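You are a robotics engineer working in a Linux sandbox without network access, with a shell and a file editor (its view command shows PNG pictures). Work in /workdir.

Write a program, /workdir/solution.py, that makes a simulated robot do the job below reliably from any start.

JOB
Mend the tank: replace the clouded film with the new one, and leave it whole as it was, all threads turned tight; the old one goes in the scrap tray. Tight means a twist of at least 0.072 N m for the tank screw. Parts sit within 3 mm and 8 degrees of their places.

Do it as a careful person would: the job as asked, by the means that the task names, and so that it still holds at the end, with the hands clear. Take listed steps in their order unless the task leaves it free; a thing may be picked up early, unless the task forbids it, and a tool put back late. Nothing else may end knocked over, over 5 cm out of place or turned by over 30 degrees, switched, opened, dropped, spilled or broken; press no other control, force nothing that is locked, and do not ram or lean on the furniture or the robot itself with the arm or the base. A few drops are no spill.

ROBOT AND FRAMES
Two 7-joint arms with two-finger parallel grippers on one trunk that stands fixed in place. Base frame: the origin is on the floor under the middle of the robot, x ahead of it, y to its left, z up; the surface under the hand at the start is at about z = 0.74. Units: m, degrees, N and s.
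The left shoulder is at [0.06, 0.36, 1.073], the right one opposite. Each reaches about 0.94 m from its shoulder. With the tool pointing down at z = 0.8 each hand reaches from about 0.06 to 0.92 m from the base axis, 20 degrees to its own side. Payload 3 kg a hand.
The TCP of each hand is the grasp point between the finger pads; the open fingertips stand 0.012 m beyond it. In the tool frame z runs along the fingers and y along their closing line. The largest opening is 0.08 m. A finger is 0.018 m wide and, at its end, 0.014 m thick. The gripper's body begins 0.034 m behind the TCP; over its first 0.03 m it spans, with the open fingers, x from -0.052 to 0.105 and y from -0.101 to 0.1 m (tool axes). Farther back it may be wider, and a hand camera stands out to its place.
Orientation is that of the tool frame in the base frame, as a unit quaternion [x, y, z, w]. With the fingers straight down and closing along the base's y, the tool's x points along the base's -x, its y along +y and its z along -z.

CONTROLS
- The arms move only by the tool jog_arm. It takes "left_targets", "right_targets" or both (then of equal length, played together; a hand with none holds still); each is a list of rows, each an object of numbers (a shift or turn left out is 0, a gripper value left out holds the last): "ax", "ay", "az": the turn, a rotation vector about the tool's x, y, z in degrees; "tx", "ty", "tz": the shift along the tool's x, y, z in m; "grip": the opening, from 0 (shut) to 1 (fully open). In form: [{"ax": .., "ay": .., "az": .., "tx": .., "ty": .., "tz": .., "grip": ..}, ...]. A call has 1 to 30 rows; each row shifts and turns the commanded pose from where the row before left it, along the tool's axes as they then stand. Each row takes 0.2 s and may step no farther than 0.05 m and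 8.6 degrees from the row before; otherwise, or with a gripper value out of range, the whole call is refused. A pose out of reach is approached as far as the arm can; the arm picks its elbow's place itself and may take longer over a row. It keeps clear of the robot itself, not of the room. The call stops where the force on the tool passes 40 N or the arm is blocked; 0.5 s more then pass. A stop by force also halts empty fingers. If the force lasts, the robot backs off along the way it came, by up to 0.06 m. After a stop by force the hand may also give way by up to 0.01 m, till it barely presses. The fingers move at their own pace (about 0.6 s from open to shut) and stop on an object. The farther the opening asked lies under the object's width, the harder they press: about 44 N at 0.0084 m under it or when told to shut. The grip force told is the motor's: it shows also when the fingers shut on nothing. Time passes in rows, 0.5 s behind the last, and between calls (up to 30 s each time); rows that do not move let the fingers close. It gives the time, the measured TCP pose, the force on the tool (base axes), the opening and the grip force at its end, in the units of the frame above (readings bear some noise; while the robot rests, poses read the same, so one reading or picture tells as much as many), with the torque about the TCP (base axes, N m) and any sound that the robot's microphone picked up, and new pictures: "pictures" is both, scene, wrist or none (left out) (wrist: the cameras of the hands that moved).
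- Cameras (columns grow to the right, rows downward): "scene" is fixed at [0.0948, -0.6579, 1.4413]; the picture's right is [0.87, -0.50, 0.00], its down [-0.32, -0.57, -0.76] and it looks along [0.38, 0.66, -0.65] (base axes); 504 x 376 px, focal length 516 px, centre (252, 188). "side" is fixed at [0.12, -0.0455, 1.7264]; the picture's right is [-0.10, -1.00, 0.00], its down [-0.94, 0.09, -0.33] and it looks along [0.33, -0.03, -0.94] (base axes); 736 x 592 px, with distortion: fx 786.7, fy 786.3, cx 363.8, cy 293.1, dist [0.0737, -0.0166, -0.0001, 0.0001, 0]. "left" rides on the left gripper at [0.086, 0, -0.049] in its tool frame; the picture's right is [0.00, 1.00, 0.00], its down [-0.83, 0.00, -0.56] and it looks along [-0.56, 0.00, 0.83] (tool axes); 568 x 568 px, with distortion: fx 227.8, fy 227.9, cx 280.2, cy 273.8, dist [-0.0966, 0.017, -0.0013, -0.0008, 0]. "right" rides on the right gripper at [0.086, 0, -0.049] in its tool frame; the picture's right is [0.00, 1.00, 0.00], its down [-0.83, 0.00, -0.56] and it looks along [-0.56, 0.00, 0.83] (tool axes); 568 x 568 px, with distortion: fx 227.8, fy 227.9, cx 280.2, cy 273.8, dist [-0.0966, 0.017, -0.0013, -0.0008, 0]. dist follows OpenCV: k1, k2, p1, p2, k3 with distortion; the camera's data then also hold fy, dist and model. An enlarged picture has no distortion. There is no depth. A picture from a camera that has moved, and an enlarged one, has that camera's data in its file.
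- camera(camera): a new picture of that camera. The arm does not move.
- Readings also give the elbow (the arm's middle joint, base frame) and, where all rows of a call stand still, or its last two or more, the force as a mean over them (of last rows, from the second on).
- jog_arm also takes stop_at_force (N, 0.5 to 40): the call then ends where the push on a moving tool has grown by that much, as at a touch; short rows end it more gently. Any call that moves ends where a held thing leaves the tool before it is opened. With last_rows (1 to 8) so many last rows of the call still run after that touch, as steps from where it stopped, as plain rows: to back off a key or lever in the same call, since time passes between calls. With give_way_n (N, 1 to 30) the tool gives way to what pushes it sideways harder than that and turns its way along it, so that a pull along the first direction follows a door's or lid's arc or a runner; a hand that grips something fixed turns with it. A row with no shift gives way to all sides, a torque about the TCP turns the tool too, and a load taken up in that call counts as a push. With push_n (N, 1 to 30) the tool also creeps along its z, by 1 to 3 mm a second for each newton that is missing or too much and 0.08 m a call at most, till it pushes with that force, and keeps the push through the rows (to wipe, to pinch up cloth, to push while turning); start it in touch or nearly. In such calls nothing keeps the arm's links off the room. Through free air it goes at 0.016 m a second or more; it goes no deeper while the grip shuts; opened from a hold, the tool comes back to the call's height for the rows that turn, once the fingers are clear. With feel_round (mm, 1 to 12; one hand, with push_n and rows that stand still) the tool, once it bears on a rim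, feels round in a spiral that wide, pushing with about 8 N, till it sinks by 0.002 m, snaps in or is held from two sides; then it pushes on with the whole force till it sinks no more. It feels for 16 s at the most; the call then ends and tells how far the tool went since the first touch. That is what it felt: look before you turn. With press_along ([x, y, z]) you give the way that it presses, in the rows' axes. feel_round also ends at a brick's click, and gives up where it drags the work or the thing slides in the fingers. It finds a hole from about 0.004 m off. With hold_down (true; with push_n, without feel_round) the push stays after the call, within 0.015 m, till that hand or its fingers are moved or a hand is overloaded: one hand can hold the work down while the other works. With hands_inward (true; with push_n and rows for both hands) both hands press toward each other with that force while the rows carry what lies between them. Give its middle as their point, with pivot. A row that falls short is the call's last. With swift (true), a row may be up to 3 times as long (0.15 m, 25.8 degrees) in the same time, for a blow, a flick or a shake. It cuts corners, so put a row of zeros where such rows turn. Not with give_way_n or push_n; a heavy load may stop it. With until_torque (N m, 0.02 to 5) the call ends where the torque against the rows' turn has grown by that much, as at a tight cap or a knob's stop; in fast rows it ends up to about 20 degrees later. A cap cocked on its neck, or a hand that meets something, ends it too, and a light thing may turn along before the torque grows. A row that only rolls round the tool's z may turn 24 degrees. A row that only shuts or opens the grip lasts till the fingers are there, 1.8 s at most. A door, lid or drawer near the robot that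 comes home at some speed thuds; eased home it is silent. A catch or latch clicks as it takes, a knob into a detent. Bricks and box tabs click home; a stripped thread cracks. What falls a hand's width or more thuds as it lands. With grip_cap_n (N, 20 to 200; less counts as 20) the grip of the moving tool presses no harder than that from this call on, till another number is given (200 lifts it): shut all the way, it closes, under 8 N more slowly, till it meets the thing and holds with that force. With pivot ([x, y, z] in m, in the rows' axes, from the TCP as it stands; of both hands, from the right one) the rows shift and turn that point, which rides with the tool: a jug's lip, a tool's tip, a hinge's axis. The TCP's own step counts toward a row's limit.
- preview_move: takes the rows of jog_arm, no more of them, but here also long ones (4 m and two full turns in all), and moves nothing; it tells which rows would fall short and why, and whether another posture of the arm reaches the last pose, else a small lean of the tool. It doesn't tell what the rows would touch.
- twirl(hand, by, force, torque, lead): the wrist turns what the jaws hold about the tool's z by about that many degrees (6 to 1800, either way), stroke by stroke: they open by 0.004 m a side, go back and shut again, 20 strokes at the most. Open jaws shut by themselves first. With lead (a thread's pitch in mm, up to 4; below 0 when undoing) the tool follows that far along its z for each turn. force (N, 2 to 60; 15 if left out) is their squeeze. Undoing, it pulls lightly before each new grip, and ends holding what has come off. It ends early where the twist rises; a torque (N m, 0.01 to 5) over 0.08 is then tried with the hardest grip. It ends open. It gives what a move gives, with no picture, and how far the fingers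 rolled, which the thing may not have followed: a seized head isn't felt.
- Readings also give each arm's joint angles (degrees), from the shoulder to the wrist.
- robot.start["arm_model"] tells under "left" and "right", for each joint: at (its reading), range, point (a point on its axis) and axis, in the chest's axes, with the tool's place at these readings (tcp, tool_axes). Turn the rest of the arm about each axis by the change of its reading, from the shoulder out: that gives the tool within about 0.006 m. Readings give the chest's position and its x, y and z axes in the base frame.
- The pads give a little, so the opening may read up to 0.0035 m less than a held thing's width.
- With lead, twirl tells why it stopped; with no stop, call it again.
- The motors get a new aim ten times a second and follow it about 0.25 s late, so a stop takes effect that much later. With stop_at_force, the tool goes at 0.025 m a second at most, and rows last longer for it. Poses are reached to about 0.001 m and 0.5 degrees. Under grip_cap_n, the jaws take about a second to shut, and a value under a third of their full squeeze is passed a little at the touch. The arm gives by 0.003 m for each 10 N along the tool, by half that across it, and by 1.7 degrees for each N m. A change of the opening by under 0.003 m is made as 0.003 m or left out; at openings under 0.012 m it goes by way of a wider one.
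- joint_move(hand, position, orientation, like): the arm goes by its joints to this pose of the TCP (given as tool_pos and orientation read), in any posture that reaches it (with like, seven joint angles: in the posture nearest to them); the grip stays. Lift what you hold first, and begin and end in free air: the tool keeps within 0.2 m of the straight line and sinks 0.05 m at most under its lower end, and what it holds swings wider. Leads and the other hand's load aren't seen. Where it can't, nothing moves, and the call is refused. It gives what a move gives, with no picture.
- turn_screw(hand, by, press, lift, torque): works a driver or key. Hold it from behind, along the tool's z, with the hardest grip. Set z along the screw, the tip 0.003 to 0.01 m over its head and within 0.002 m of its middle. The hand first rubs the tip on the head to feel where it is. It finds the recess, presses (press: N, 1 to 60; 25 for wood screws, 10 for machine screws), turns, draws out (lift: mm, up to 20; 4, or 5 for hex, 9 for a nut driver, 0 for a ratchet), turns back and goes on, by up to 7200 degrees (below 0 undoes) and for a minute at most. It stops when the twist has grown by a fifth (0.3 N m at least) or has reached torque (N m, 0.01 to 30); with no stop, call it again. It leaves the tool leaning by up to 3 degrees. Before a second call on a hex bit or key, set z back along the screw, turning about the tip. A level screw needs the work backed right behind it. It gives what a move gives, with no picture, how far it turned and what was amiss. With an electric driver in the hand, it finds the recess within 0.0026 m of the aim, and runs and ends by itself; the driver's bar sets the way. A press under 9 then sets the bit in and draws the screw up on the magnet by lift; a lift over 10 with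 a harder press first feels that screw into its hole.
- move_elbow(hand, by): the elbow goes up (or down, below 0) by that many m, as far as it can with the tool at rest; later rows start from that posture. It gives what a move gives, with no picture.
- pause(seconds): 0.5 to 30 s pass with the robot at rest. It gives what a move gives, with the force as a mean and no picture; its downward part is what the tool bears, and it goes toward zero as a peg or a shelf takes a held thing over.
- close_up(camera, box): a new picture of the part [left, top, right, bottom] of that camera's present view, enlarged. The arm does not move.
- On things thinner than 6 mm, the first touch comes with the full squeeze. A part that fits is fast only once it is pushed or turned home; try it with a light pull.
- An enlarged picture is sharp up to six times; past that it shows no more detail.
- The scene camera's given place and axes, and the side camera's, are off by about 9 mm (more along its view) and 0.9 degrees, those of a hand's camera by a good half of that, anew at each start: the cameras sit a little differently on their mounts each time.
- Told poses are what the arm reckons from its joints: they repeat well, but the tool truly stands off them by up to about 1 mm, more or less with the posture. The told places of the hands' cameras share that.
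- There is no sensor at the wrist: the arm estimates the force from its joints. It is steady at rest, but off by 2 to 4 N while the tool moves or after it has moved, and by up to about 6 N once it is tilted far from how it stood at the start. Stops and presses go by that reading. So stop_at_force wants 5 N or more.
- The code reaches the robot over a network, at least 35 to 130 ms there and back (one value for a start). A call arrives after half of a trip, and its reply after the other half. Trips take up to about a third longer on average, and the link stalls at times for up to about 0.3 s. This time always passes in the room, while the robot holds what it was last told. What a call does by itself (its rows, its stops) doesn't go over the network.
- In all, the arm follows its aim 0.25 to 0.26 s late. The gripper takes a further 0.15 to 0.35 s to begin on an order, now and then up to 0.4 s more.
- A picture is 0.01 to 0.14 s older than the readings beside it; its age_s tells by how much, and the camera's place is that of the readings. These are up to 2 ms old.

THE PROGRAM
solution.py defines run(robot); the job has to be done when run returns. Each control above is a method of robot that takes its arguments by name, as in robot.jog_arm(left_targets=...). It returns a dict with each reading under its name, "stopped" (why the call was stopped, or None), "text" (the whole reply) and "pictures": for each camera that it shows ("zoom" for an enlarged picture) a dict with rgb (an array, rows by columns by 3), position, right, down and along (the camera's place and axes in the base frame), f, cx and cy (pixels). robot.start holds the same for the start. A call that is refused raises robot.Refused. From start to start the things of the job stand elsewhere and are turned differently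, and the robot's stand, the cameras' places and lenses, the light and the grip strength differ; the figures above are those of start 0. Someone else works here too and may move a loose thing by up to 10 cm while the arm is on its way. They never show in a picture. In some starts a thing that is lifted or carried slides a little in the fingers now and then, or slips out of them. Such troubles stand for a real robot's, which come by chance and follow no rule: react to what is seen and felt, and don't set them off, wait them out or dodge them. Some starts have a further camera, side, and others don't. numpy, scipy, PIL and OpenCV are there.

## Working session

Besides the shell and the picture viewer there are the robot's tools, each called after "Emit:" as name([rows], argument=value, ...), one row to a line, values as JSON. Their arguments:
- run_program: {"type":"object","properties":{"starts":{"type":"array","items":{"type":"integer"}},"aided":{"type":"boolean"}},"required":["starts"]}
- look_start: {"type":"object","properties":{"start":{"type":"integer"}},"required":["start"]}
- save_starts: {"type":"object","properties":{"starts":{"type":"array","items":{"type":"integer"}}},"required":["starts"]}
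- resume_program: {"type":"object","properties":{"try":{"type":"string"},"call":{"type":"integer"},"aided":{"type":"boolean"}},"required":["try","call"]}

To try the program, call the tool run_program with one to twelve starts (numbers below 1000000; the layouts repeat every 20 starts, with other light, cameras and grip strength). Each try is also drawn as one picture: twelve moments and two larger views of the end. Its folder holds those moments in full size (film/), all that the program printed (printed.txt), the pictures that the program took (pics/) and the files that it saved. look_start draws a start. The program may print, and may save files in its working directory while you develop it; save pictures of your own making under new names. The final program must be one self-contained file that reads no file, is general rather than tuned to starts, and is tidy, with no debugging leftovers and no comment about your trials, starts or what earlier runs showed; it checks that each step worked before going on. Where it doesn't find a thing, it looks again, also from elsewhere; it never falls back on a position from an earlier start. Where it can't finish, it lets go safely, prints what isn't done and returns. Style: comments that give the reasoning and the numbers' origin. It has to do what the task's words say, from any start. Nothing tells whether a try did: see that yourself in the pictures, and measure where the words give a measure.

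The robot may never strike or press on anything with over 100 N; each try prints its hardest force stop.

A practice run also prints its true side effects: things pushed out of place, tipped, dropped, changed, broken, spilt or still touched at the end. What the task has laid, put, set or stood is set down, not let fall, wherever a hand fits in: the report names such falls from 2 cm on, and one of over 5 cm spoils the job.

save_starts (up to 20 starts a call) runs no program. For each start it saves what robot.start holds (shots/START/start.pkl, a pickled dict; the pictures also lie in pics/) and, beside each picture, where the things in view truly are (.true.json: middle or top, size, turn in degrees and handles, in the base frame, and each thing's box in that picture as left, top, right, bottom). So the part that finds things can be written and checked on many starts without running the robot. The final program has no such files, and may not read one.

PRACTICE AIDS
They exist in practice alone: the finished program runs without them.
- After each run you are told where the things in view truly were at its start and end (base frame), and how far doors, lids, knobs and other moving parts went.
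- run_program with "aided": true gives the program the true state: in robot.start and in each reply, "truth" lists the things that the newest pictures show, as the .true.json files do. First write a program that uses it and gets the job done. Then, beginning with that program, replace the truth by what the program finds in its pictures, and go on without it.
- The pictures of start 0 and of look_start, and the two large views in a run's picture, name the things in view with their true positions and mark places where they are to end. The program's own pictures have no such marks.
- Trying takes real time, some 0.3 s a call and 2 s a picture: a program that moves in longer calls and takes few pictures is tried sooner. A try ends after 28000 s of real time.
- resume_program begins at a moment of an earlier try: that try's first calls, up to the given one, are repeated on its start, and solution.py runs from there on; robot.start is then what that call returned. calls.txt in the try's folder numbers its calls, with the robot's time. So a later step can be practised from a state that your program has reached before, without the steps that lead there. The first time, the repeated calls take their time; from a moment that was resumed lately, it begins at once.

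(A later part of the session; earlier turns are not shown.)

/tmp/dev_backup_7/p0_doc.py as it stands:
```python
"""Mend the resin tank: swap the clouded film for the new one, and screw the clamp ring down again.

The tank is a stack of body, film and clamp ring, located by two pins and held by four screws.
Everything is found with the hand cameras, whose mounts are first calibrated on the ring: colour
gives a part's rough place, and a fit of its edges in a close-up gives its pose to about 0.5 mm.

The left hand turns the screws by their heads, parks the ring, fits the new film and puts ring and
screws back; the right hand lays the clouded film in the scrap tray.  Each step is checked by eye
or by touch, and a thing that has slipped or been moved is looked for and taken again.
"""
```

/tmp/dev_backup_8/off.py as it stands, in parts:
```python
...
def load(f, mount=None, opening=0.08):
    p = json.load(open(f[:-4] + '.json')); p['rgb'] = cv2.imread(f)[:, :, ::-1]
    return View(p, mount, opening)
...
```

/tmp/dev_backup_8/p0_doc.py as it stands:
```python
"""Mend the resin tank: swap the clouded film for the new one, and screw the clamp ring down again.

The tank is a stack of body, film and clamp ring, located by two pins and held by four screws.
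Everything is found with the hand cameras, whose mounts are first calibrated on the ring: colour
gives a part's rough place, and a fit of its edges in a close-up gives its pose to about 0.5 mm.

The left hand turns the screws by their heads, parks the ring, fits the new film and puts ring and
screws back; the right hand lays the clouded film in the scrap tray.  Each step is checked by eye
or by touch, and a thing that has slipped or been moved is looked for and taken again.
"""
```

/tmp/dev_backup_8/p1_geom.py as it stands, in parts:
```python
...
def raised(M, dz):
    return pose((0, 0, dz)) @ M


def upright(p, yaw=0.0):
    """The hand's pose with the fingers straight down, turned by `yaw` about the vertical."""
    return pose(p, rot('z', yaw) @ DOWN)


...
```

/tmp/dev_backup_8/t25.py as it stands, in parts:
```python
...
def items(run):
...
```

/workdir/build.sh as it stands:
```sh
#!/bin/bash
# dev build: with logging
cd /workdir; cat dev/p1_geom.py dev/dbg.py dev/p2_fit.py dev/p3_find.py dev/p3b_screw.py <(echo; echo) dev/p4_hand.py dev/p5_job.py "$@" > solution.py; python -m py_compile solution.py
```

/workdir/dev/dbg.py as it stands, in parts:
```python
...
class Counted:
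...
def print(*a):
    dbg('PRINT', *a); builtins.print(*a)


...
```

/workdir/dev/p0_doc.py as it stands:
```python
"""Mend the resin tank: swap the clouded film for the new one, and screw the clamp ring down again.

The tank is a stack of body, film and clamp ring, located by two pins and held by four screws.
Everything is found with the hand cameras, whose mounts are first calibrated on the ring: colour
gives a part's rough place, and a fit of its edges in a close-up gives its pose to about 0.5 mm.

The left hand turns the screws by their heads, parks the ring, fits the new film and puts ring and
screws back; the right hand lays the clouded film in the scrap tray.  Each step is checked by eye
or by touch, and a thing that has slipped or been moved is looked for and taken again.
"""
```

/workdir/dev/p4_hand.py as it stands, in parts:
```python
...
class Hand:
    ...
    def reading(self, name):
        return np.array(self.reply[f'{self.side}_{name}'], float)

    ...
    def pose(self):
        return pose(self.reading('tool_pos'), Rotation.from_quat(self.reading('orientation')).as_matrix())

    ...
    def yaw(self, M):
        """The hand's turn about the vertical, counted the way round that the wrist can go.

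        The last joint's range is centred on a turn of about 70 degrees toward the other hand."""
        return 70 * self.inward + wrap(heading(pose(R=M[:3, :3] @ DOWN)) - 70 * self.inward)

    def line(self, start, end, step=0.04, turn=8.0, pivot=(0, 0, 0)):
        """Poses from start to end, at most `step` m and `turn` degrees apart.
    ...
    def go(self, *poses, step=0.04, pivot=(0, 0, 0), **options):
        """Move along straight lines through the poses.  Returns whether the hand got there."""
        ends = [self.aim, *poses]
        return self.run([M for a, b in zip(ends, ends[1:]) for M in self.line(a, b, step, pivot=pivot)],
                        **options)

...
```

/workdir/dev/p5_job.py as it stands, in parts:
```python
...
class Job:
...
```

```bash
cd /workdir && ./L 050_start142 188 252 700 | grep " l \|PRINT\|STEP" | sed -E 's/ F \[.*J7/ J7/' | cut -c1-230; ./L 050_start142 285 290 700 | grep " l \|PRINT\|STEP" | sed -E 's/ F \[.*J7/ J7/' | cut -c1-230; python - <<'EOF'
import pickle
s=pickle.load(open('/workdir/shots/2/start.pkl','rb'))
m=s['arm_model']['left']
print(m.keys() if isinstance(m,dict) else type(m))
for k,v in m.items(): print(k,v)
EOF
```

```text
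[195 458] STEP fit the new film
[196 460] l 8 at [480.9 342.8 969.4] yaw -0 err [-0.17 -0.28 -0.6 0.11 0.11 -0.23] J7 13.4 J1 42 elbow 1.39 
[201 463] l 1 at [480.8 342.8 969.3] yaw -0 err [-0.22 -0.2 -0.52 -0.03 0.08 -0.16] J7 13.4 J1 42 elbow 1.39 
[202 465] l 7 at [532.4 226.3 816.5] yaw -0 err [1.07 -0.78 -0.4 0. 0.11 -0.09] J7 -1.8 J1 47 elbow 1.34 
[205 467] l 1 at [532.1 226.5 816.8] yaw -0 err [0.45 -0.35 0.02 0. 0.08 -0.06] J7 -1.8 J1 47 elbow 1.34 
[206 471] l 15 at [526.3 341.7 799.3] yaw -94 err [0.18 -0.22 0.47 0.03 0.14 0.25] J7 -103.0 J1 24 elbow 1.34 
[209 473] l 1 at [524.8 343.2 789.2] yaw -94 err [-0.9 0.31 0.4 -0.08 -0.08 0.3] J7 -105.8 J1 21 elbow 1.34 
[210 475] l 8 {stop_at_force: 8} at [525.2 342.2 774.4] yaw -94 err [-0.5 -0.69 -0.4 -0.08 -0.08 0.3] J7 -106.9 J1 19 elbow 1.33 
[211 476] l 1 at [525.4 342.3 774.3] yaw -94 err [-0.3 -0.59 -0.5 -0.08 -0.08 -0.11] J7 -107.1 J1 19 elbow 1.33 
[212 478] l 11 {stop_at_force: 15} at [525.4 342.7 815.1] yaw -94 err [-0.3 -0.19 -0.26 -0.17 -0.16 -0.11] J7 -103.1 J1 22 elbow 1.35 
[215 481] l 2 {stop_at_force: 15} at [525.7 343. 819.5] yaw -94 err [0. 0.11 -0.86 -0.17 -0.16 -0.11] J7 -102.6 J1 23 elbow 1.35 
[218 488] l 18 {stop_at_force: 9} at [529.1 225.8 814.8] yaw 0 err [-0.62 -0.15 -0.88 -0.29 -0.06 -0.03] J7 -6.5 J1 52 elbow 1.34 
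[221 490] l 1 at [530.1 227.4 813.] yaw 0 err [-0.27 -0.01 -0.02 -0.24 -0.17 -0.13] J7 -6.8 J1 52 elbow 1.34 
[222 492] l 11 {stop_at_force: 8} at [530.4 226.6 792.7] yaw 0 err [0.03 -0.81 0.18 -0.13 -0.17 -0.13] J7 -9.2 J1 49 elbow 1.33 
[225 495] l 1 at [530.2 226.8 791.7] yaw 0 err [-0.17 -0.61 -0.82 -0.13 -0.17 -0.13] J7 -9.3 J1 49 elbow 1.32 
[226 495] l 1 at [529.6 226.9 816.5] yaw 0 err [-0.77 -0.51 -1.02 -0.13 -0.17 -0.13] J7 -5.9 J1 52 elbow 1.34 
[228 496] STEP take the screws out of the ring
[229 498] l 1 at [529.8 226.8 816.6] yaw 0 err [-0.34 -0.46 -0.61 -0.09 -0.12 -0.09] J7 -5.9 J1 52 elbow 1.34 
[230 501] l 10 at [379.6 322.1 969.9] yaw -0 err [-0.56 -0.38 -0.1 0.34 -0.11 -0.11] J7 29.9 J1 42 elbow 1.36 
[235 506] l 13 at [347.4 385.6 810.3] yaw -76 err [0.98 -3.06 8.7 0.16 0.01 3.65] J7 -62.3 J1 73 elbow 1.39 
[236 507] l 1 at [347.3 385.2 810.3] yaw -76 err [0.88 -3.46 8.7 0.16 0.01 3.65] J7 -62.1 J1 73 elbow 1.39 
[241 510] l 8 at [347.3 385.2 810.3] yaw -76 err [8.6 232.35 11.02 0.16 0.01 3.65] J7 -62.1 J1 73 elbow 1.39 
[241 510] PRINT the left hand could not get to [0.34 0.15 0.8]; trying again
[242 512] l 1 at [347.3 385.2 810.3] yaw -76 err [0. 0. 0. 0. 0. 0.] J7 -62.1 J1 73 elbow 1.39 
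[243 513] l 1 at [347. 385.4 850.1] yaw -76 err [-0.3 0.2 -0.2 0. -0. -0.] J7 -47.2 J1 45 elbow 1.38 
[244 515] l 4 at [346.7 388.5 811.7] yaw -79 err [0.41 -0.17 10.32 0.09 -0.07 0.87] J7 -64.1 J1 66 elbow 1.39 
[245 515] l 1 at [346.7 388.5 810.9] yaw -79 err [0.41 -0.17 9.52 0.09 -0.07 0.87] J7 -65.6 J1 68 elbow 1.39 
[250 519] l 8 at [347. 386.5 811.] yaw -79 err [8.3 233.65 11.72 0.09 -0.07 0.87] J7 -65.3 J1 68 elbow 1.39 
[250 519] PRINT the left hand could not get to [0.34 0.15 0.8]; trying again
[251 520] l 1 at [347. 386.5 811.] yaw -79 err [0. 0. 0. 0. 0. 0.] J7 -65.3 J1 68 elbow 1.39 
[252 521] l 1 at [346.5 386.3 850.6] yaw -79 err [-0.5 -0.2 -0.4 -0.06 -0.25 -0.32] J7 -50.1 J1 44 elbow 1.38 
[286 548] l 8 at [346.3 382.5 811.2] yaw -80 err [7.6 229.65 11.92 0.15 0.18 0.14] J7 -62.7 J1 70 elbow 1.39 
[286 548] PRINT the left hand could not get to [0.34 0.15 0.8]; trying again
[287 549] l 1 at [346.3 382.5 811.2] yaw -80 err [0. 0. 0. -0.09 0.07 0.] J7 -62.7 J1 70 elbow 1.39 
[288 550] l 1 at [345.9 382.6 850.7] yaw -80 err [-0.4 0.1 -0.5 -0.24 -0.1 -0.16] J7 -51.3 J1 44 elbow 1.38 
[289 551] l 4 at [346.2 361.4 812.9] yaw -80 err [0.14 6.61 11. -0.18 0.15 0.14] J7 -59.1 J1 68 elbow 1.39 
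[289 551] PRINT the left hand could not get to [0.35 0.35 0.8]; trying again
[290 552] l 1 at [345.9 361. 813.] yaw -80 err [-0.3 -0.4 0.1 -0. -0. -0.16] J7 -58.7 J1 68 elbow 1.39 
dict_keys(['at', 'range', 'point', 'axis', 'slides', 'tcp', 'tool_axes'])
at [3.77, -30.0, 3.74, 144.62, 2.07, 65.41, 6.2]
range [[-164.0, 164.0], [-99.0, 99.0], [-164.0, 164.0], [6.0, 174.0], [-164.0, 164.0], [-33.0, 179.0], [-209.0, 119.0]]
point [[0.06, 0.36, 0.0], [0.06, 0.36, 0.0], [-0.0977, 0.3704, 0.2737], [-0.0269, 0.3603, 0.3148], [0.354, 0.3163, 0.2296], [0.354, 0.3163, 0.2296], [0.4413, 0.3069, 0.1225]]
axis [[0.0, 0.0, -1.0], [0.0658, 0.9978, 0.0], [0.499, -0.0329, -0.866], [0.122, 0.992, 0.0326], [-0.9036, 0.0975, 0.4171], [0.1071, 0.9942, -0.0002], [0.0011, 0.0001, 1.0]]
slides [False, False, False, False, False, False, False]
tcp [0.4412, 0.3068, 0.0225]
tool_axes [[-1.0, -0.0009, 0.0011], [-0.0009, 1.0, -0.0001], [-0.0011, -0.0001, -1.0]]
```

```bash
cd /workdir && cat > dev/x20.py <<'EOF'


def run(robot):
    robot = Counted(robot); job = Job(robot); L = job.left
    def show(tag):
        t = [l for l in L.reply['text'].splitlines() if 'reach' in l or 'elbow ' in l or 'short' in l]
        print(tag, np.round(L.pose[:3, 3], 3), round(L.yaw(L.pose)), 'J', L.reading('joint angles'), 'E', L.reading('elbow'), L.reply.get('stopped'), t, [k for k in L.reply if not k.startswith(('left_', 'right_', 'chest'))] if t else '')
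    def preview(end):
        rows, _ = L.rows(L.line(L.aim, end))
        print('PREVIEW', robot.preview_move(left_targets=rows[:30])['text'][:300])
    show('start')
    end = upright((0.346, 0.388, 0.801), -80)
    L.go(raised(end, 0.169), end); show('over'); L.aim = L.pose
    preview(end); preview(upright((0.34, 0.15, 0.8), -80)); preview(raised(end, -0.027))
    for by in (-0.04, -0.04):
        L.reply = robot.move_elbow(hand='left', by=by); L.aim = L.pose; show('elbow %s' % by)
        preview(end); preview(raised(end, -0.027))
    for p in ((0.346, 0.388, 0.801), (0.346, 0.388, 0.774), (0.346, 0.388, 0.801), (0.34, 0.15, 0.8), (0.346, 0.388, 0.79), (0.43, 0.05, 0.8), (0.346, 0.354, 0.79), (0.58, 0.07, 0.83), (0.346, 0.388, 0.801), (0.346, 0.388, 0.774)):
        L.go(upright(p, -80)); show('at')
    L.go(raised(L.aim, 0.1))
EOF
./build.sh dev/x20.py
```

```text
(no output)
```

Emit:
resume_program(try="050_start142", call=234, aided=true)

```text
start 142: the program ran to its end; ended at 525 s after 21 calls; force stops 0; side effects: none; picture: runs/051_start142/film.png
truly, at the start (base frame, m): film middle [0.421, 0.352, 0.766], turned 176.0 degrees; blue clamp ring middle [0.53, 0.125, 0.782], turned -90.0 degrees; tank screw middle [0.483, 0.175, 0.78], turned -90.0 degrees; tank screw middle [0.483, 0.075, 0.78], turned -90.0 degrees; tank screw middle [0.577, 0.175, 0.78], turned -90.0 degrees; tank screw middle [0.577, 0.075, 0.78], turned -90.0 degrees; clouded film middle [0.53, 0.125, 0.783], turned -90.0 degrees; scrap tray top [0.5, -0.105, 0.753], turned 90.0 degrees; stubby screwdriver middle [0.335, -0.042, 0.797], turned 95.0 degrees; scrap tray middle [0.5, -0.105, 0.76], turned -90.0 degrees; resin tank parts board middle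 [0.46, 0.125, 0.759], turned -90.0 degrees; resin tank body middle [0.53, 0.125, 0.769], turned -90.0 degrees; folded teal t-shirt middle [0.477, 0.641, 0.769], turned -89.0 degrees; folded teal t-shirt middle [0.494, 0.646, 0.749], turned -91.0 degrees; resin tank leaflet middle [0.747, 0.05, 0.873], turned -91.0 degrees; teal work t-shirt middle [0.799, 0.515, 0.781], its own corners (two of the hem, then the upper outer ends) [[0.843, 0.651, 0.742], [0.817, 0.515, 0.741], [0.722, 0.601, 0.743], [0.878, 0.585, 0.741]], the middle of its top edge [0.79, 0.376, 0.749], 13% lying open
truly, at the end (base frame, m): film middle [0.53, 0.123, 0.783], turned -90.0 degrees; blue clamp ring middle [0.386, 0.104, 0.753], turned -90.0 degrees; tank screw middle [0.338, 0.154, 0.758], turned -92.0 degrees; tank screw middle [0.339, 0.054, 0.758], turned -52.0 degrees; tank screw middle [0.432, 0.155, 0.758], turned -87.0 degrees; tank screw middle [0.432, 0.055, 0.758], turned -96.0 degrees; clouded film middle [0.499, -0.106, 0.761], turned 0.0 degrees; scrap tray top [0.501, -0.105, 0.753], turned 91.0 degrees; resin tank parts board middle [0.46, 0.124, 0.759], turned -90.0 degrees; resin tank body middle [0.531, 0.123, 0.769], turned -90.0 degrees; folded teal t-shirt middle [0.477, 0.641, 0.769], turned -89.0 degrees; folded teal t-shirt middle [0.494, 0.646, 0.749], turned -91.0 degrees; stubby screwdriver middle [0.335, -0.043, 0.797], turned 95.0 degrees; scrap tray middle [0.501, -0.105, 0.76], turned -89.0 degrees
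 row 1 (row 1: joint 4 at its end (1 is at the shoulder); short by 0.01 m and 0.0 degrees)'] ['stopped', 'text', 'time_s', 'left hand out of reach, approached as far as the arm can', "left joints allow a turn about the tool's z of", 'truth', 'pictures']
at [0.34 0.38 0.81] -80 J [ 67.3  -4.1 -81.6 173.7 -30.8   8.2 -63.6] E [0.13 0.4  1.39] None ["left hand out of reach, approached as far as the arm can: row 1 (row 1: the arm would meet the robot's body; short by 0.035 m and 0.0 degrees)"] ['stopped', 'text', 'time_s', 'left hand out of reach, approached as far as the arm can', "left joints allow a turn about the tool's z of", 'truth', 'pictures']
at [0.34 0.38 0.81] -80 J [ 67.3  -4.1 -81.6 173.7 -30.8   8.2 -63.6] E [0.13 0.4  1.39] None ['left hand out of reach, approached as far as the arm can: row 1 (row 1: joint 4 at its end (1 is at the shoulder); short by 0.022 m and 0.0 degrees)'] ['stopped', 'text', 'time_s', 'left hand out of reach, approached as far as the arm can', "left joints allow a turn about the tool's z of", 'truth', 'pictures']
at [0.43 0.05 0.8 ] -80 J [ 153.7  -43.3 -120.1  134.6  -65.4   40.8    3.6] E [0.31 0.41 1.27] None [] 
at [0.36 0.29 0.79] -80 J [ 109.7  -23.5 -116.6  162.9  -75.2   21.5  -15.2] E [0.18 0.49 1.35] None ["left hand out of reach, approached as far as the arm can: row 7 (row 7: the arm would meet the robot's body; short by 0.023 m and 0.0 degrees)"] ['stopped', 'text', 'time_s', 'left hand out of reach, approached as far as the arm can', "left joints allow a turn about the tool's z of", 'truth', 'pictures']
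at [0.58 0.07 0.83] -80 J [ 154.   -51.4 -121.1  112.7  -57.6   52.3  -15.9] E [0.34 0.42 1.24] None [] 
at [0.38 0.34 0.81] -80 J [  95.   -24.7 -109.5  162.4  -70.3   24.7  -27.8] E [0.15 0.51 1.35] None ["left hand out of reach, approached as far as the arm can: row 9 (row 9: the arm would meet the robot's body; short by 0.02 m and 0.0 degrees)"] ['stopped', 'text', 'time_s', 'left hand out of reach, approached as far as the arm can', "left joints allow a turn about the tool's z of", 'truth', 'pictures']
at [0.38 0.34 0.81] -80 J [  95.   -24.7 -109.4  162.4  -70.3   24.7  -27.9] E [0.15 0.51 1.35] None ["left hand out of reach, approached as far as the arm can: row 1 (row 1: the arm would meet the robot's body; short by 0.033 m and 0.0 degrees)"] ['stopped', 'text', 'time_s', 'left hand out of reach, approached as far as the arm can', "left joints allow a turn about the tool's z of", 'truth', 'pictures']
```

```bash
cd /workdir; cut -c1-300 runs/051_start142/printed.txt | sed -E "s/\['stopped.*//; s/left hand out of reach, approached as far as the arm can//" | head -16
```

```text
start [0.38 0.32 0.97] 0 J [ 41.8 -39.5 -39.2 164.9 -31.1  52.   29.9] E [-0.02  0.5   1.36] None [] 
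over [0.35 0.39 0.81] -80 J [ 67.6  -4.  -82.7 173.6 -30.3   8.2 -64.9] E [0.13 0.4  1.39] None [': row 16 (row 16: joint 4 at its end (1 is at the shoulder); short by 0.01 m and 0.0 degrees)'] 
PREVIEW left hand would fall short: row 1 (row 1: joint 4 at its end (1 is at the shoulder); short by 0.01 m and 0.0 degrees; another posture of the arm reaches the last pose)
PREVIEW left hand would fall short: row 1, 2, 3, 4, 5, 6 (row 1: the arm would meet the robot's body; short by 0.036 m and 0.0 degrees; another posture of the arm reaches the last pose)
PREVIEW left hand would fall short: row 1 (row 1: joint 4 at its end (1 is at the shoulder); short by 0.037 m and 0.0 degrees; another posture of the arm reaches the last pose)
elbow -0.04 [0.35 0.39 0.81] -80 J [ 67.6  -4.  -82.7 173.6 -30.4   8.2 -64.8] E [0.13 0.4  1.39] None [': row 1'] 
PREVIEW left hand would fall short: row 1 (row 1: joint 4 at its end (1 is at the shoulder); short by 0.01 m and 0.0 degrees; another posture of the arm reaches the last pose)
PREVIEW left hand would fall short: row 1 (row 1: joint 4 at its end (1 is at the shoulder); short by 0.037 m and 0.0 degrees; another posture of the arm reaches the last pose)
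elbow -0.04 [0.35 0.39 0.81] -80 J [ 67.6  -4.  -82.7 173.6 -30.4   8.2 -64.8] E [0.13 0.4  1.39] None [': row 1'] 
PREVIEW left hand would fall short: row 1 (row 1: joint 4 at its end (1 is at the shoulder); short by 0.01 m and 0.0 degrees; another posture of the arm reaches the last pose)
PREVIEW left hand would fall short: row 1 (row 1: joint 4 at its end (1 is at the shoulder); short by 0.037 m and 0.0 degrees; another posture of the arm reaches the last pose)
at [0.35 0.39 0.81] -80 J [ 67.6  -4.  -82.7 173.6 -30.4   8.2 -64.8] E [0.13 0.4  1.39] None [': row 1 (row 1: joint 4 at its end (1 is at the shoulder); short by 0.01 m and 0.0 degrees)'] 
at [0.35 0.39 0.81] -80 J [ 67.6  -4.  -82.7 173.6 -30.4   8.2 -64.8] E [0.13 0.4  1.39] None [': row 1 (row 1: joint 4 at its end (1 is at the shoulder); short by 0.027 m and 0.0 degrees)'] 
at [0.35 0.39 0.81] -80 J [ 67.6  -4.  -82.7 173.6 -30.4   8.2 -64.8] E [0.13 0.4  1.39] None [': row 1 (row 1: joint 4 at its end (1 is at the shoulder); short by 0.01 m and 0.0 degrees)'] 
at [0.34 0.38 0.81] -80 J [ 67.3  -4.1 -81.6 173.7 -30.8   8.2 -63.6] E [0.13 0.4  1.39] None [": row 1 (row 1: the arm would meet the robot's body; short by 0.035 m and 0.0 degrees)"] 
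at [0.34 0.38 0.81] -80 J [ 67.3  -4.1 -81.6 173.7 -30.8   8.2 -63.6] E [0.13 0.4  1.39] None [': row 1 (row 1: joint 4 at its end (1 is at the shoulder); short by 0.022 m and 0.0 degrees)'] 
```

```bash
cd /workdir && cat > dev/kin.py <<'EOF'
import pickle, numpy as np, glob, json
from scipy.spatial.transform import Rotation as Ro
from scipy.optimize import least_squares
np.set_printoptions(precision=2, suppress=True, linewidth=200)
m=pickle.load(open('/workdir/shots/2/start.pkl','rb'))['arm_model']['left']
def fk(q):
    P=np.array(m['point']+[m['tcp']],float); A=np.array(m['axis'],float); T=np.array(m['tool_axes'],float).T
    for i in range(7):
        R=Ro.from_rotvec(A[i]/np.linalg.norm(A[i])*np.radians(q[i]-m['at'][i])).as_matrix()
        P[i+1:]=(P[i+1:]-P[i])@R.T+P[i]; A[i+1:]=A[i+1:]@R.T; T=R@T
    return P+(0,0,1.073),T
def ik(p,yaw,ez,q0):
    W=Ro.from_euler('z',yaw,degrees=True).as_matrix()@np.diag([-1,1,-1.])
    def f(q):
        P,T=fk(q); return np.r_[P[-1]-p,0.2*Ro.from_matrix(T@W.T).as_rotvec(),P[3,2]-ez]
    r=least_squares(f,q0); return r.x,fk(r.x)[0][3],r.cost<1e-9
if __name__=='__main__':
    for p,yaw in (((0.42,0.36,1.1),0),((0.5,0.36,1.05),0),((0.346,0.388,0.801),-80),((0.346,0.388,0.774),-80),((0.29,0.36,0.775),-90),((0.34,0.15,0.8),-80),((0.58,-0.12,0.8),-80),((0.48,0.175,0.8),-180)):
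        print(p,yaw); q=np.array([-70,40,80,150,-60,60,-40+yaw])
        for ez in (1.2,1.25,1.3,1.34):
            q,E,ok=ik(p,yaw,ez,q); print('   ',q.round(),E,ok)
    T=set()
    for s in range(20):
        for f in glob.glob(f'/workdir/shots/{s}/pics/*.true.json'):
            for t in json.load(open(f))['things']:
                if t['name']=='blue clamp ring': T.add((s,*t['centre'][:2]))
    print(sorted(T,key=lambda t:(t[1],-t[2])))
EOF
python dev/kin.py
```

```text
(0.42, 0.36, 1.1) 0
    [-102.   75.  126.  142.  -52.   99.   48.] [0.07 0.66 1.2 ] True
    [-110.   66.  128.  144.  -46.   90.   42.] [0.03 0.63 1.25] True
    [-121.   55.  133.  145.  -38.   81.   34.] [-0.    0.59  1.3 ] True
    [-134.   46.  142.  146.  -27.   74.   25.] [-0.03  0.53  1.34] True
(0.5, 0.36, 1.05) 0
    [-92.  72. 113. 135. -62.  93.  47.] [0.13 0.65 1.2 ] True
    [-97.  62. 112. 136. -55.  84.  42.] [0.1  0.63 1.25] True
    [-103.   50.  114.  137.  -47.   75.   37.] [0.08 0.59 1.3 ] True
    [-111.   40.  117.  138.  -38.   68.   30.] [0.07 0.55 1.34] True
(0.346, 0.388, 0.801) -80
    [-115.   63.   78.  166.  -95.   61.  -30.] [0.01 0.66 1.2 ] True
    [-112.   53.   78.  166.  -91.   51.  -29.] [0.04 0.63 1.25] True
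    [-108.   41.   77.  166.  -86.   40.  -30.] [0.07 0.59 1.3 ] True
    [-103.   29.   75.  167.  -80.   28.  -32.] [0.1  0.54 1.34] True
(0.346, 0.388, 0.774) -80
    [-109.   61.   71.  164. -100.   57.  -27.] [0.04 0.66 1.2 ] True
    [-105.   51.   69.  164.  -97.   47.  -26.] [0.07 0.63 1.25] True
    [-97.  38.  66. 163. -92.  34. -25.] [0.11 0.59 1.3 ] True
    [-82.  25.  54. 164. -86.  20. -25.] [0.15 0.53 1.34] True
(0.29, 0.36, 0.775) -90
    [-116.   61.   70.  173. -107.   59.  -33.] [0.   0.66 1.2 ] True
    [-111.   51.   70.  173. -104.   49.  -30.] [0.04 0.63 1.25] True
    [-104.   39.   69.  172. -101.   37.  -27.] [0.08 0.59 1.3 ] True
    [-93.  26.  62. 171. -99.  23. -23.] [0.12 0.54 1.34] True
(0.34, 0.15, 0.8) -80
    [-60.  63.  76. 156. -90.  60.  12.] [0.27 0.57 1.2 ] True
    [-57.  52.  75. 156. -85.  50.  12.] [0.27 0.54 1.25] True
    [-52.  39.  71. 156. -79.  38.  10.] [0.26 0.49 1.3 ] True
    [-43.  26.  64. 158. -68.  26.   5.] [0.24 0.42 1.34] True
(0.58, -0.12, 0.8) -80
    [ 17.  54.  32.  85. -34.  50. -19.] [0.33 0.23 1.2 ] True
    [ 43.  45.   0.  92.  -0.  41. -37.] [0.27 0.17 1.24] False
    [ 43.  40.   0. 100.  -0.  36. -37.] [0.26 0.18 1.26] False
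    [ 43.  37.   0. 105.  -0.  33. -37.] [0.25 0.19 1.28] False
(0.48, 0.175, 0.8) -180
    [ -56.   62.   72.  137.  -82.   58. -106.] [0.29 0.56 1.2 ] True
    [ -51.   50.   67.  138.  -74.   47. -108.] [0.28 0.52 1.25] True
    [ -41.   37.   57.  139.  -61.   35. -114.] [0.27 0.45 1.3 ] True
    [ -12.   22.   30.  143.  -32.   21. -133.] [0.25 0.36 1.34] True
[(2, 0.53, 0.125), (10, 0.53, 0.125), (7, 0.53, 0.125), (11, 0.53, 0.075), (5, 0.53, 0.025), (18, 0.53, 0.025), (19, 0.53, 0.025), (15, 0.53, -0.025), (17, 0.53, -0.025), (0, 0.53, -0.075), (6, 0.53, -0.075), (3, 0.53, -0.075), (13, 0.58, 0.125), (12, 0.58, 0.125), (4, 0.58, -0.025), (16, 0.58, -0.075), (9, 0.63, 0.125), (1, 0.63, 0.025), (14, 0.63, 0.025), (8, 0.63, 0.025)]
```

```bash
cd /workdir && ls && ls dev && wc -l dev/p*.py && cat build.sh final.sh
```

```text
F
L
R
S
T
__pycache__
build.sh
dev
final.sh
mont.py
pics
runs
shots
solution.py
start0
tools_sum.py
v
base.py
cfg.py
dbg.py
depths.py
e1.py
e2.py
e3.py
e4.py
e5.py
e6.py
e7.py
e8.py
e9.py
ed.py
feeds.py
kin.py
margins.py
mkstate.py
mounts.pkl
off.py
p0_doc.py
p1_geom.py
p2_fit.py
p3_find.py
p3b_screw.py
p4_hand.py
p5_job.py
pics.py
shift.py
state.py
t1.py
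t10.py
t11.py
t12.py
t13.py
t14.py
t15.py
t16.py
t17.py
t18.py
t19.py
t2.py
t20.py
t21.py
t22.py
t23.py
t24.py
t25.py
t26.py
t3.py
t4.py
t5.py
t6.py
t7.py
t8.py
t9.py
tcp.py
x1.py
x10.py
x11.py
x12.py
x13.py
x14.py
x15.py
x16.py
x17.py
x18.py
x19.py
x2.py
x20.py
x3.py
x4.py
x5.py
x6.py
x7.py
x8.py
x9.py
xlib.py
   10 dev/p0_doc.py
  113 dev/p1_geom.py
  284 dev/p2_fit.py
  124 dev/p3_find.py
  196 dev/p3b_screw.py
  184 dev/p4_hand.py
  749 dev/p5_job.py
    9 dev/pics.py
 1669 total
#!/bin/bash
# dev build: with logging
cd /workdir; cat dev/p1_geom.py dev/dbg.py dev/p2_fit.py dev/p3_find.py dev/p3b_screw.py <(echo; echo) dev/p4_hand.py dev/p5_job.py "$@" > solution.py; python -m py_compile solution.py
#!/bin/bash
# the clean build
cd /workdir; python - <<'PY'
import re
parts = [open(f'dev/{n}.py').read() for n in ('p1_geom', 'p2_fit', 'p3_find', 'p3b_screw', 'p4_hand', 'p5_job')]
text = open('dev/p0_doc.py').read() + '\n\n\n'.join(p.strip('\n') for p in parts) + '\n'
text = ''.join(l for l in text.splitlines(True) if not l.rstrip().endswith('#DBG'))
assert not re.search(r'dbg|DBG|keep\(view|Counted', text)
open('solution.py', 'w').write(text)
PY
python -m py_compile solution.py; python -m pyflakes solution.py 2>/dev/null; wc solution.py; awk 'length > 120' solution.py | wc -l
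```

```bash
cd /workdir && cat dev/p4_hand.py
```

```text
# ---------------------------------------------------------------------------
# A hand: moving, gripping and looking
# ---------------------------------------------------------------------------
GOOD_FIT = 0.65                          # true fits find 0.75 to 1 of the edges, false ones under 0.55


class Trouble(Exception):
    """A step could not be finished."""


class Lost(Trouble):
    """A thing is not found even after a full search, so trying again is no use."""


class Hand:
    """Rows add up on the commanded pose, which the robot doesn't tell: `aim` keeps track of it."""

    def __init__(self, robot, side):
        self.robot, self.side = robot, side
        self.inward = -1 if side == 'left' else 1      # the sign of y toward the other hand
        self.lens = robot.start['pictures'].get(side)  # the last whole picture, for its lens data
        self.mount = np.eye(4)
        self.reply = robot.start
        self.posture = self.reading('joint angles')    # at the start, with the elbow up
        self.aim = self.pose

    def reading(self, name):
        return np.array(self.reply[f'{self.side}_{name}'], float)

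    @property
    def pose(self):
        return pose(self.reading('tool_pos'), Rotation.from_quat(self.reading('orientation')).as_matrix())

    @property
    def opening(self):
        return float(self.reading('opening'))

    def yaw(self, M):
        """The hand's turn about the vertical, counted the way round that the wrist can go.

        The last joint's range is centred on a turn of about 70 degrees toward the other hand."""
        return 70 * self.inward + wrap(heading(pose(R=M[:3, :3] @ DOWN)) - 70 * self.inward)

    def line(self, start, end, step=0.04, turn=8.0, pivot=(0, 0, 0)):
        """Poses from start to end, at most `step` m and `turn` degrees apart.

        The point `pivot` of the tool frame goes straight."""
        yaws = self.yaw(start), self.yaw(end)
        leans = [rot('z', -y) @ M[:3, :3] for y, M in zip(yaws, (start, end))]
        swing = Rotation.from_matrix(leans[0].T @ leans[1]).as_rotvec()
        origin, shift = carry(start, pivot), carry(end, pivot) - carry(start, pivot)
        degrees = abs(yaws[1] - yaws[0]) + np.degrees(np.linalg.norm(swing))
        length = np.linalg.norm(shift) + np.radians(degrees) * np.linalg.norm(pivot)
        count = int(max(length / step, degrees / turn) + 0.999) or 1
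        turns = [rot('z', yaws[0] + s * (yaws[1] - yaws[0])) @ leans[0] @ Rotation.from_rotvec(s * swing).as_matrix()
                 for s in np.arange(1, count + 1) / count]
        return [pose(origin + (i + 1) / count * shift - R @ pivot, R) for i, R in enumerate(turns)]

    def rows(self, steps):
        """Rows for a list of steps: poses to pass through, and openings (m) to wait for."""
        rows, last = [], self.aim
        for step in steps:
            if np.ndim(step):
                change = inv(last) @ step
                numbers = [*change[:3, 3], *Rotation.from_matrix(change[:3, :3]).as_rotvec(degrees=True)]
                rows.append({k: round(float(n), 7) for k, n in zip(('tx', 'ty', 'tz', 'ax', 'ay', 'az'), numbers)
                             if abs(n) > 1e-7})
                last = step
            else:
                rows.append({'grip': step / 0.08})
        return rows, last

    def run(self, steps, **options):
        """Play the steps.  Returns whether they ran to their end."""
        for first in range(0, len(steps), 30):
            rows, last = self.rows(steps[first:first + 30])
            self.reply = self.robot.jog_arm(**{f'{self.side}_targets': rows}, **options)
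            self.aim = last
            dbg_move(self, rows, options)  #DBG
            if self.reply['stopped'] or self.off_aim(12 * MM, 4):
                self.aim = self.pose
                return False
        return True

    def off_aim(self, distance, degrees):
        return (np.linalg.norm(self.pose[:3, 3] - self.aim[:3, 3]) > distance
                or angle_between(self.pose, self.aim) > degrees)

    def go(self, *poses, step=0.04, pivot=(0, 0, 0), **options):
        """Move along straight lines through the poses.  Returns whether the hand got there."""
        ends = [self.aim, *poses]
        return self.run([M for a, b in zip(ends, ends[1:]) for M in self.line(a, b, step, pivot=pivot)],
                        **options)

    def reckon(self, trust):
        """In free air the hand is where it is told to be, within the joints' friction of about 0.5 mm.

        So the reckoning of the commanded pose moves toward the reading, by the share `trust`."""
        change = inv(self.aim) @ self.pose
        self.aim = self.aim @ nudge(trust * np.r_[change[:3, 3], Rotation.from_matrix(change[:3, :3]).as_rotvec()])

    def fly(self, *poses, **options):
        """A move through free air, which is corrected if it ends off its aim."""
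        arrived = self.go(*poses, **options)
        if arrived and self.off_aim(1.5 * MM, 0.7):
            self.reckon(1)
            arrived = self.go(poses[-1], **options)
        self.reckon(0.3)
        return arrived

    def unwind(self):
        """Go back to the first posture, in free air before the shoulder."""
        free = upright((0.42, -0.36 * self.inward, 1.1))
        self.fly(raised(self.aim, free[2, 3] - self.aim[2, 3]), free)
        self.reply = self.robot.joint_move(hand=self.side, position=free[:3, 3].tolist(), like=self.posture.tolist(),
                                           orientation=Rotation.from_matrix(free[:3, :3]).as_quat().tolist())
        self.aim = self.pose
        dbg('UNWOUND', self.reading('joint angles'), self.reply['stopped'])  #DBG

    def travel(self, end, height):
        """With empty fingers up to `height`, across, and down to the end pose."""
        # The arm picks its own posture, and over many moves its first joint can wind up to the stop at 164 degrees.
        if abs(self.reading('joint angles')[0]) > 90:
            self.unwind()
        way = [raised(M, max(0.0, height - M[2, 3])) for M in (self.aim, end)]
        if not self.fly(*way, end):
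            raise Trouble(f'the {self.side} hand could not get to {np.round(end[:3, 3], 2)}')

    def reach(self, G):
        """Go down gently to a grip.  A touch within 2 mm of it is only the fingertips meeting the bottom."""
        return self.go(G, step=2 * MM, stop_at_force=8) or np.linalg.norm(self.pose[:3, 3] - G[:3, 3]) < 2 * MM

    def grip(self, opening):
        self.run([opening])
        return self.opening

    @staticmethod
    def holds(width, opening):
        """Whether shut fingers have a thing of that width; the pads give by about 0.7 mm."""
        return abs(opening - width + 0.7 * MM) < 2 * MM

    @property
    def loaded(self):
        return self.reading('grasp_force') > 10 and self.opening > 2 * MM

    def let_go(self, gape):
        """Lower what the fingers may still hold until it rests, open them and rise."""
        if self.loaded:
            self.go(raised(self.aim, BOARD_Z + TIP - self.aim[2, 3]), step=3 * MM, stop_at_force=7)
        self.grip(gape)
        self.fly(raised(self.aim, 40 * MM))

    def rest(self, y):
        """Out of the other hand's way, 0.4 m to this hand's side of the work at y."""
        self.travel(upright((0.38, y - 0.4 * self.inward, 1.05)), 0.95)

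    def view(self, points=None):
        """A picture from the hand's camera, enlarged to the given points as far as it shows them."""
        self.reply = self.robot.pause(seconds=0.5)     # the picture may be older than the reading
        if points is not None and self.lens:
            whole = View(self.lens, self.mount)
            whole.told = self.pose @ CAMERA
            size = whole.rgb.shape[0] - 1
            u = np.clip(whole.project(points), 0, size)
            half = max(np.ptp(u, axis=0).max() / 2 + 25, 48)       # sharp up to six times
            if half < 0.4 * size:
                middle = np.clip((u.min(0) + u.max(0)) / 2, half, size - half)
                box = [int(n) for n in (*(middle - half), *(middle + half))]
                reply = self.robot.close_up(camera=self.side, box=box)
                dbg_pic(self, reply)  #DBG
                return View(reply['pictures']['zoom'], self.mount, self.opening)
        reply = self.robot.camera(camera=self.side)
        dbg_pic(self, reply)  #DBG
        self.lens = reply['pictures'][self.side]
        return View(self.lens, self.mount, self.opening)

    def see(self, part, M, off=5 * MM, resting=False):
        """The pose of a part that should be within `off` of M, or None if it isn't seen there."""
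        view = self.view(carry(M, part.points))
        found, share = part.fit(view, M, off, resting)
        dbg_fit(view, part, M, found, share)  #DBG
        return found if share > GOOD_FIT else None
```

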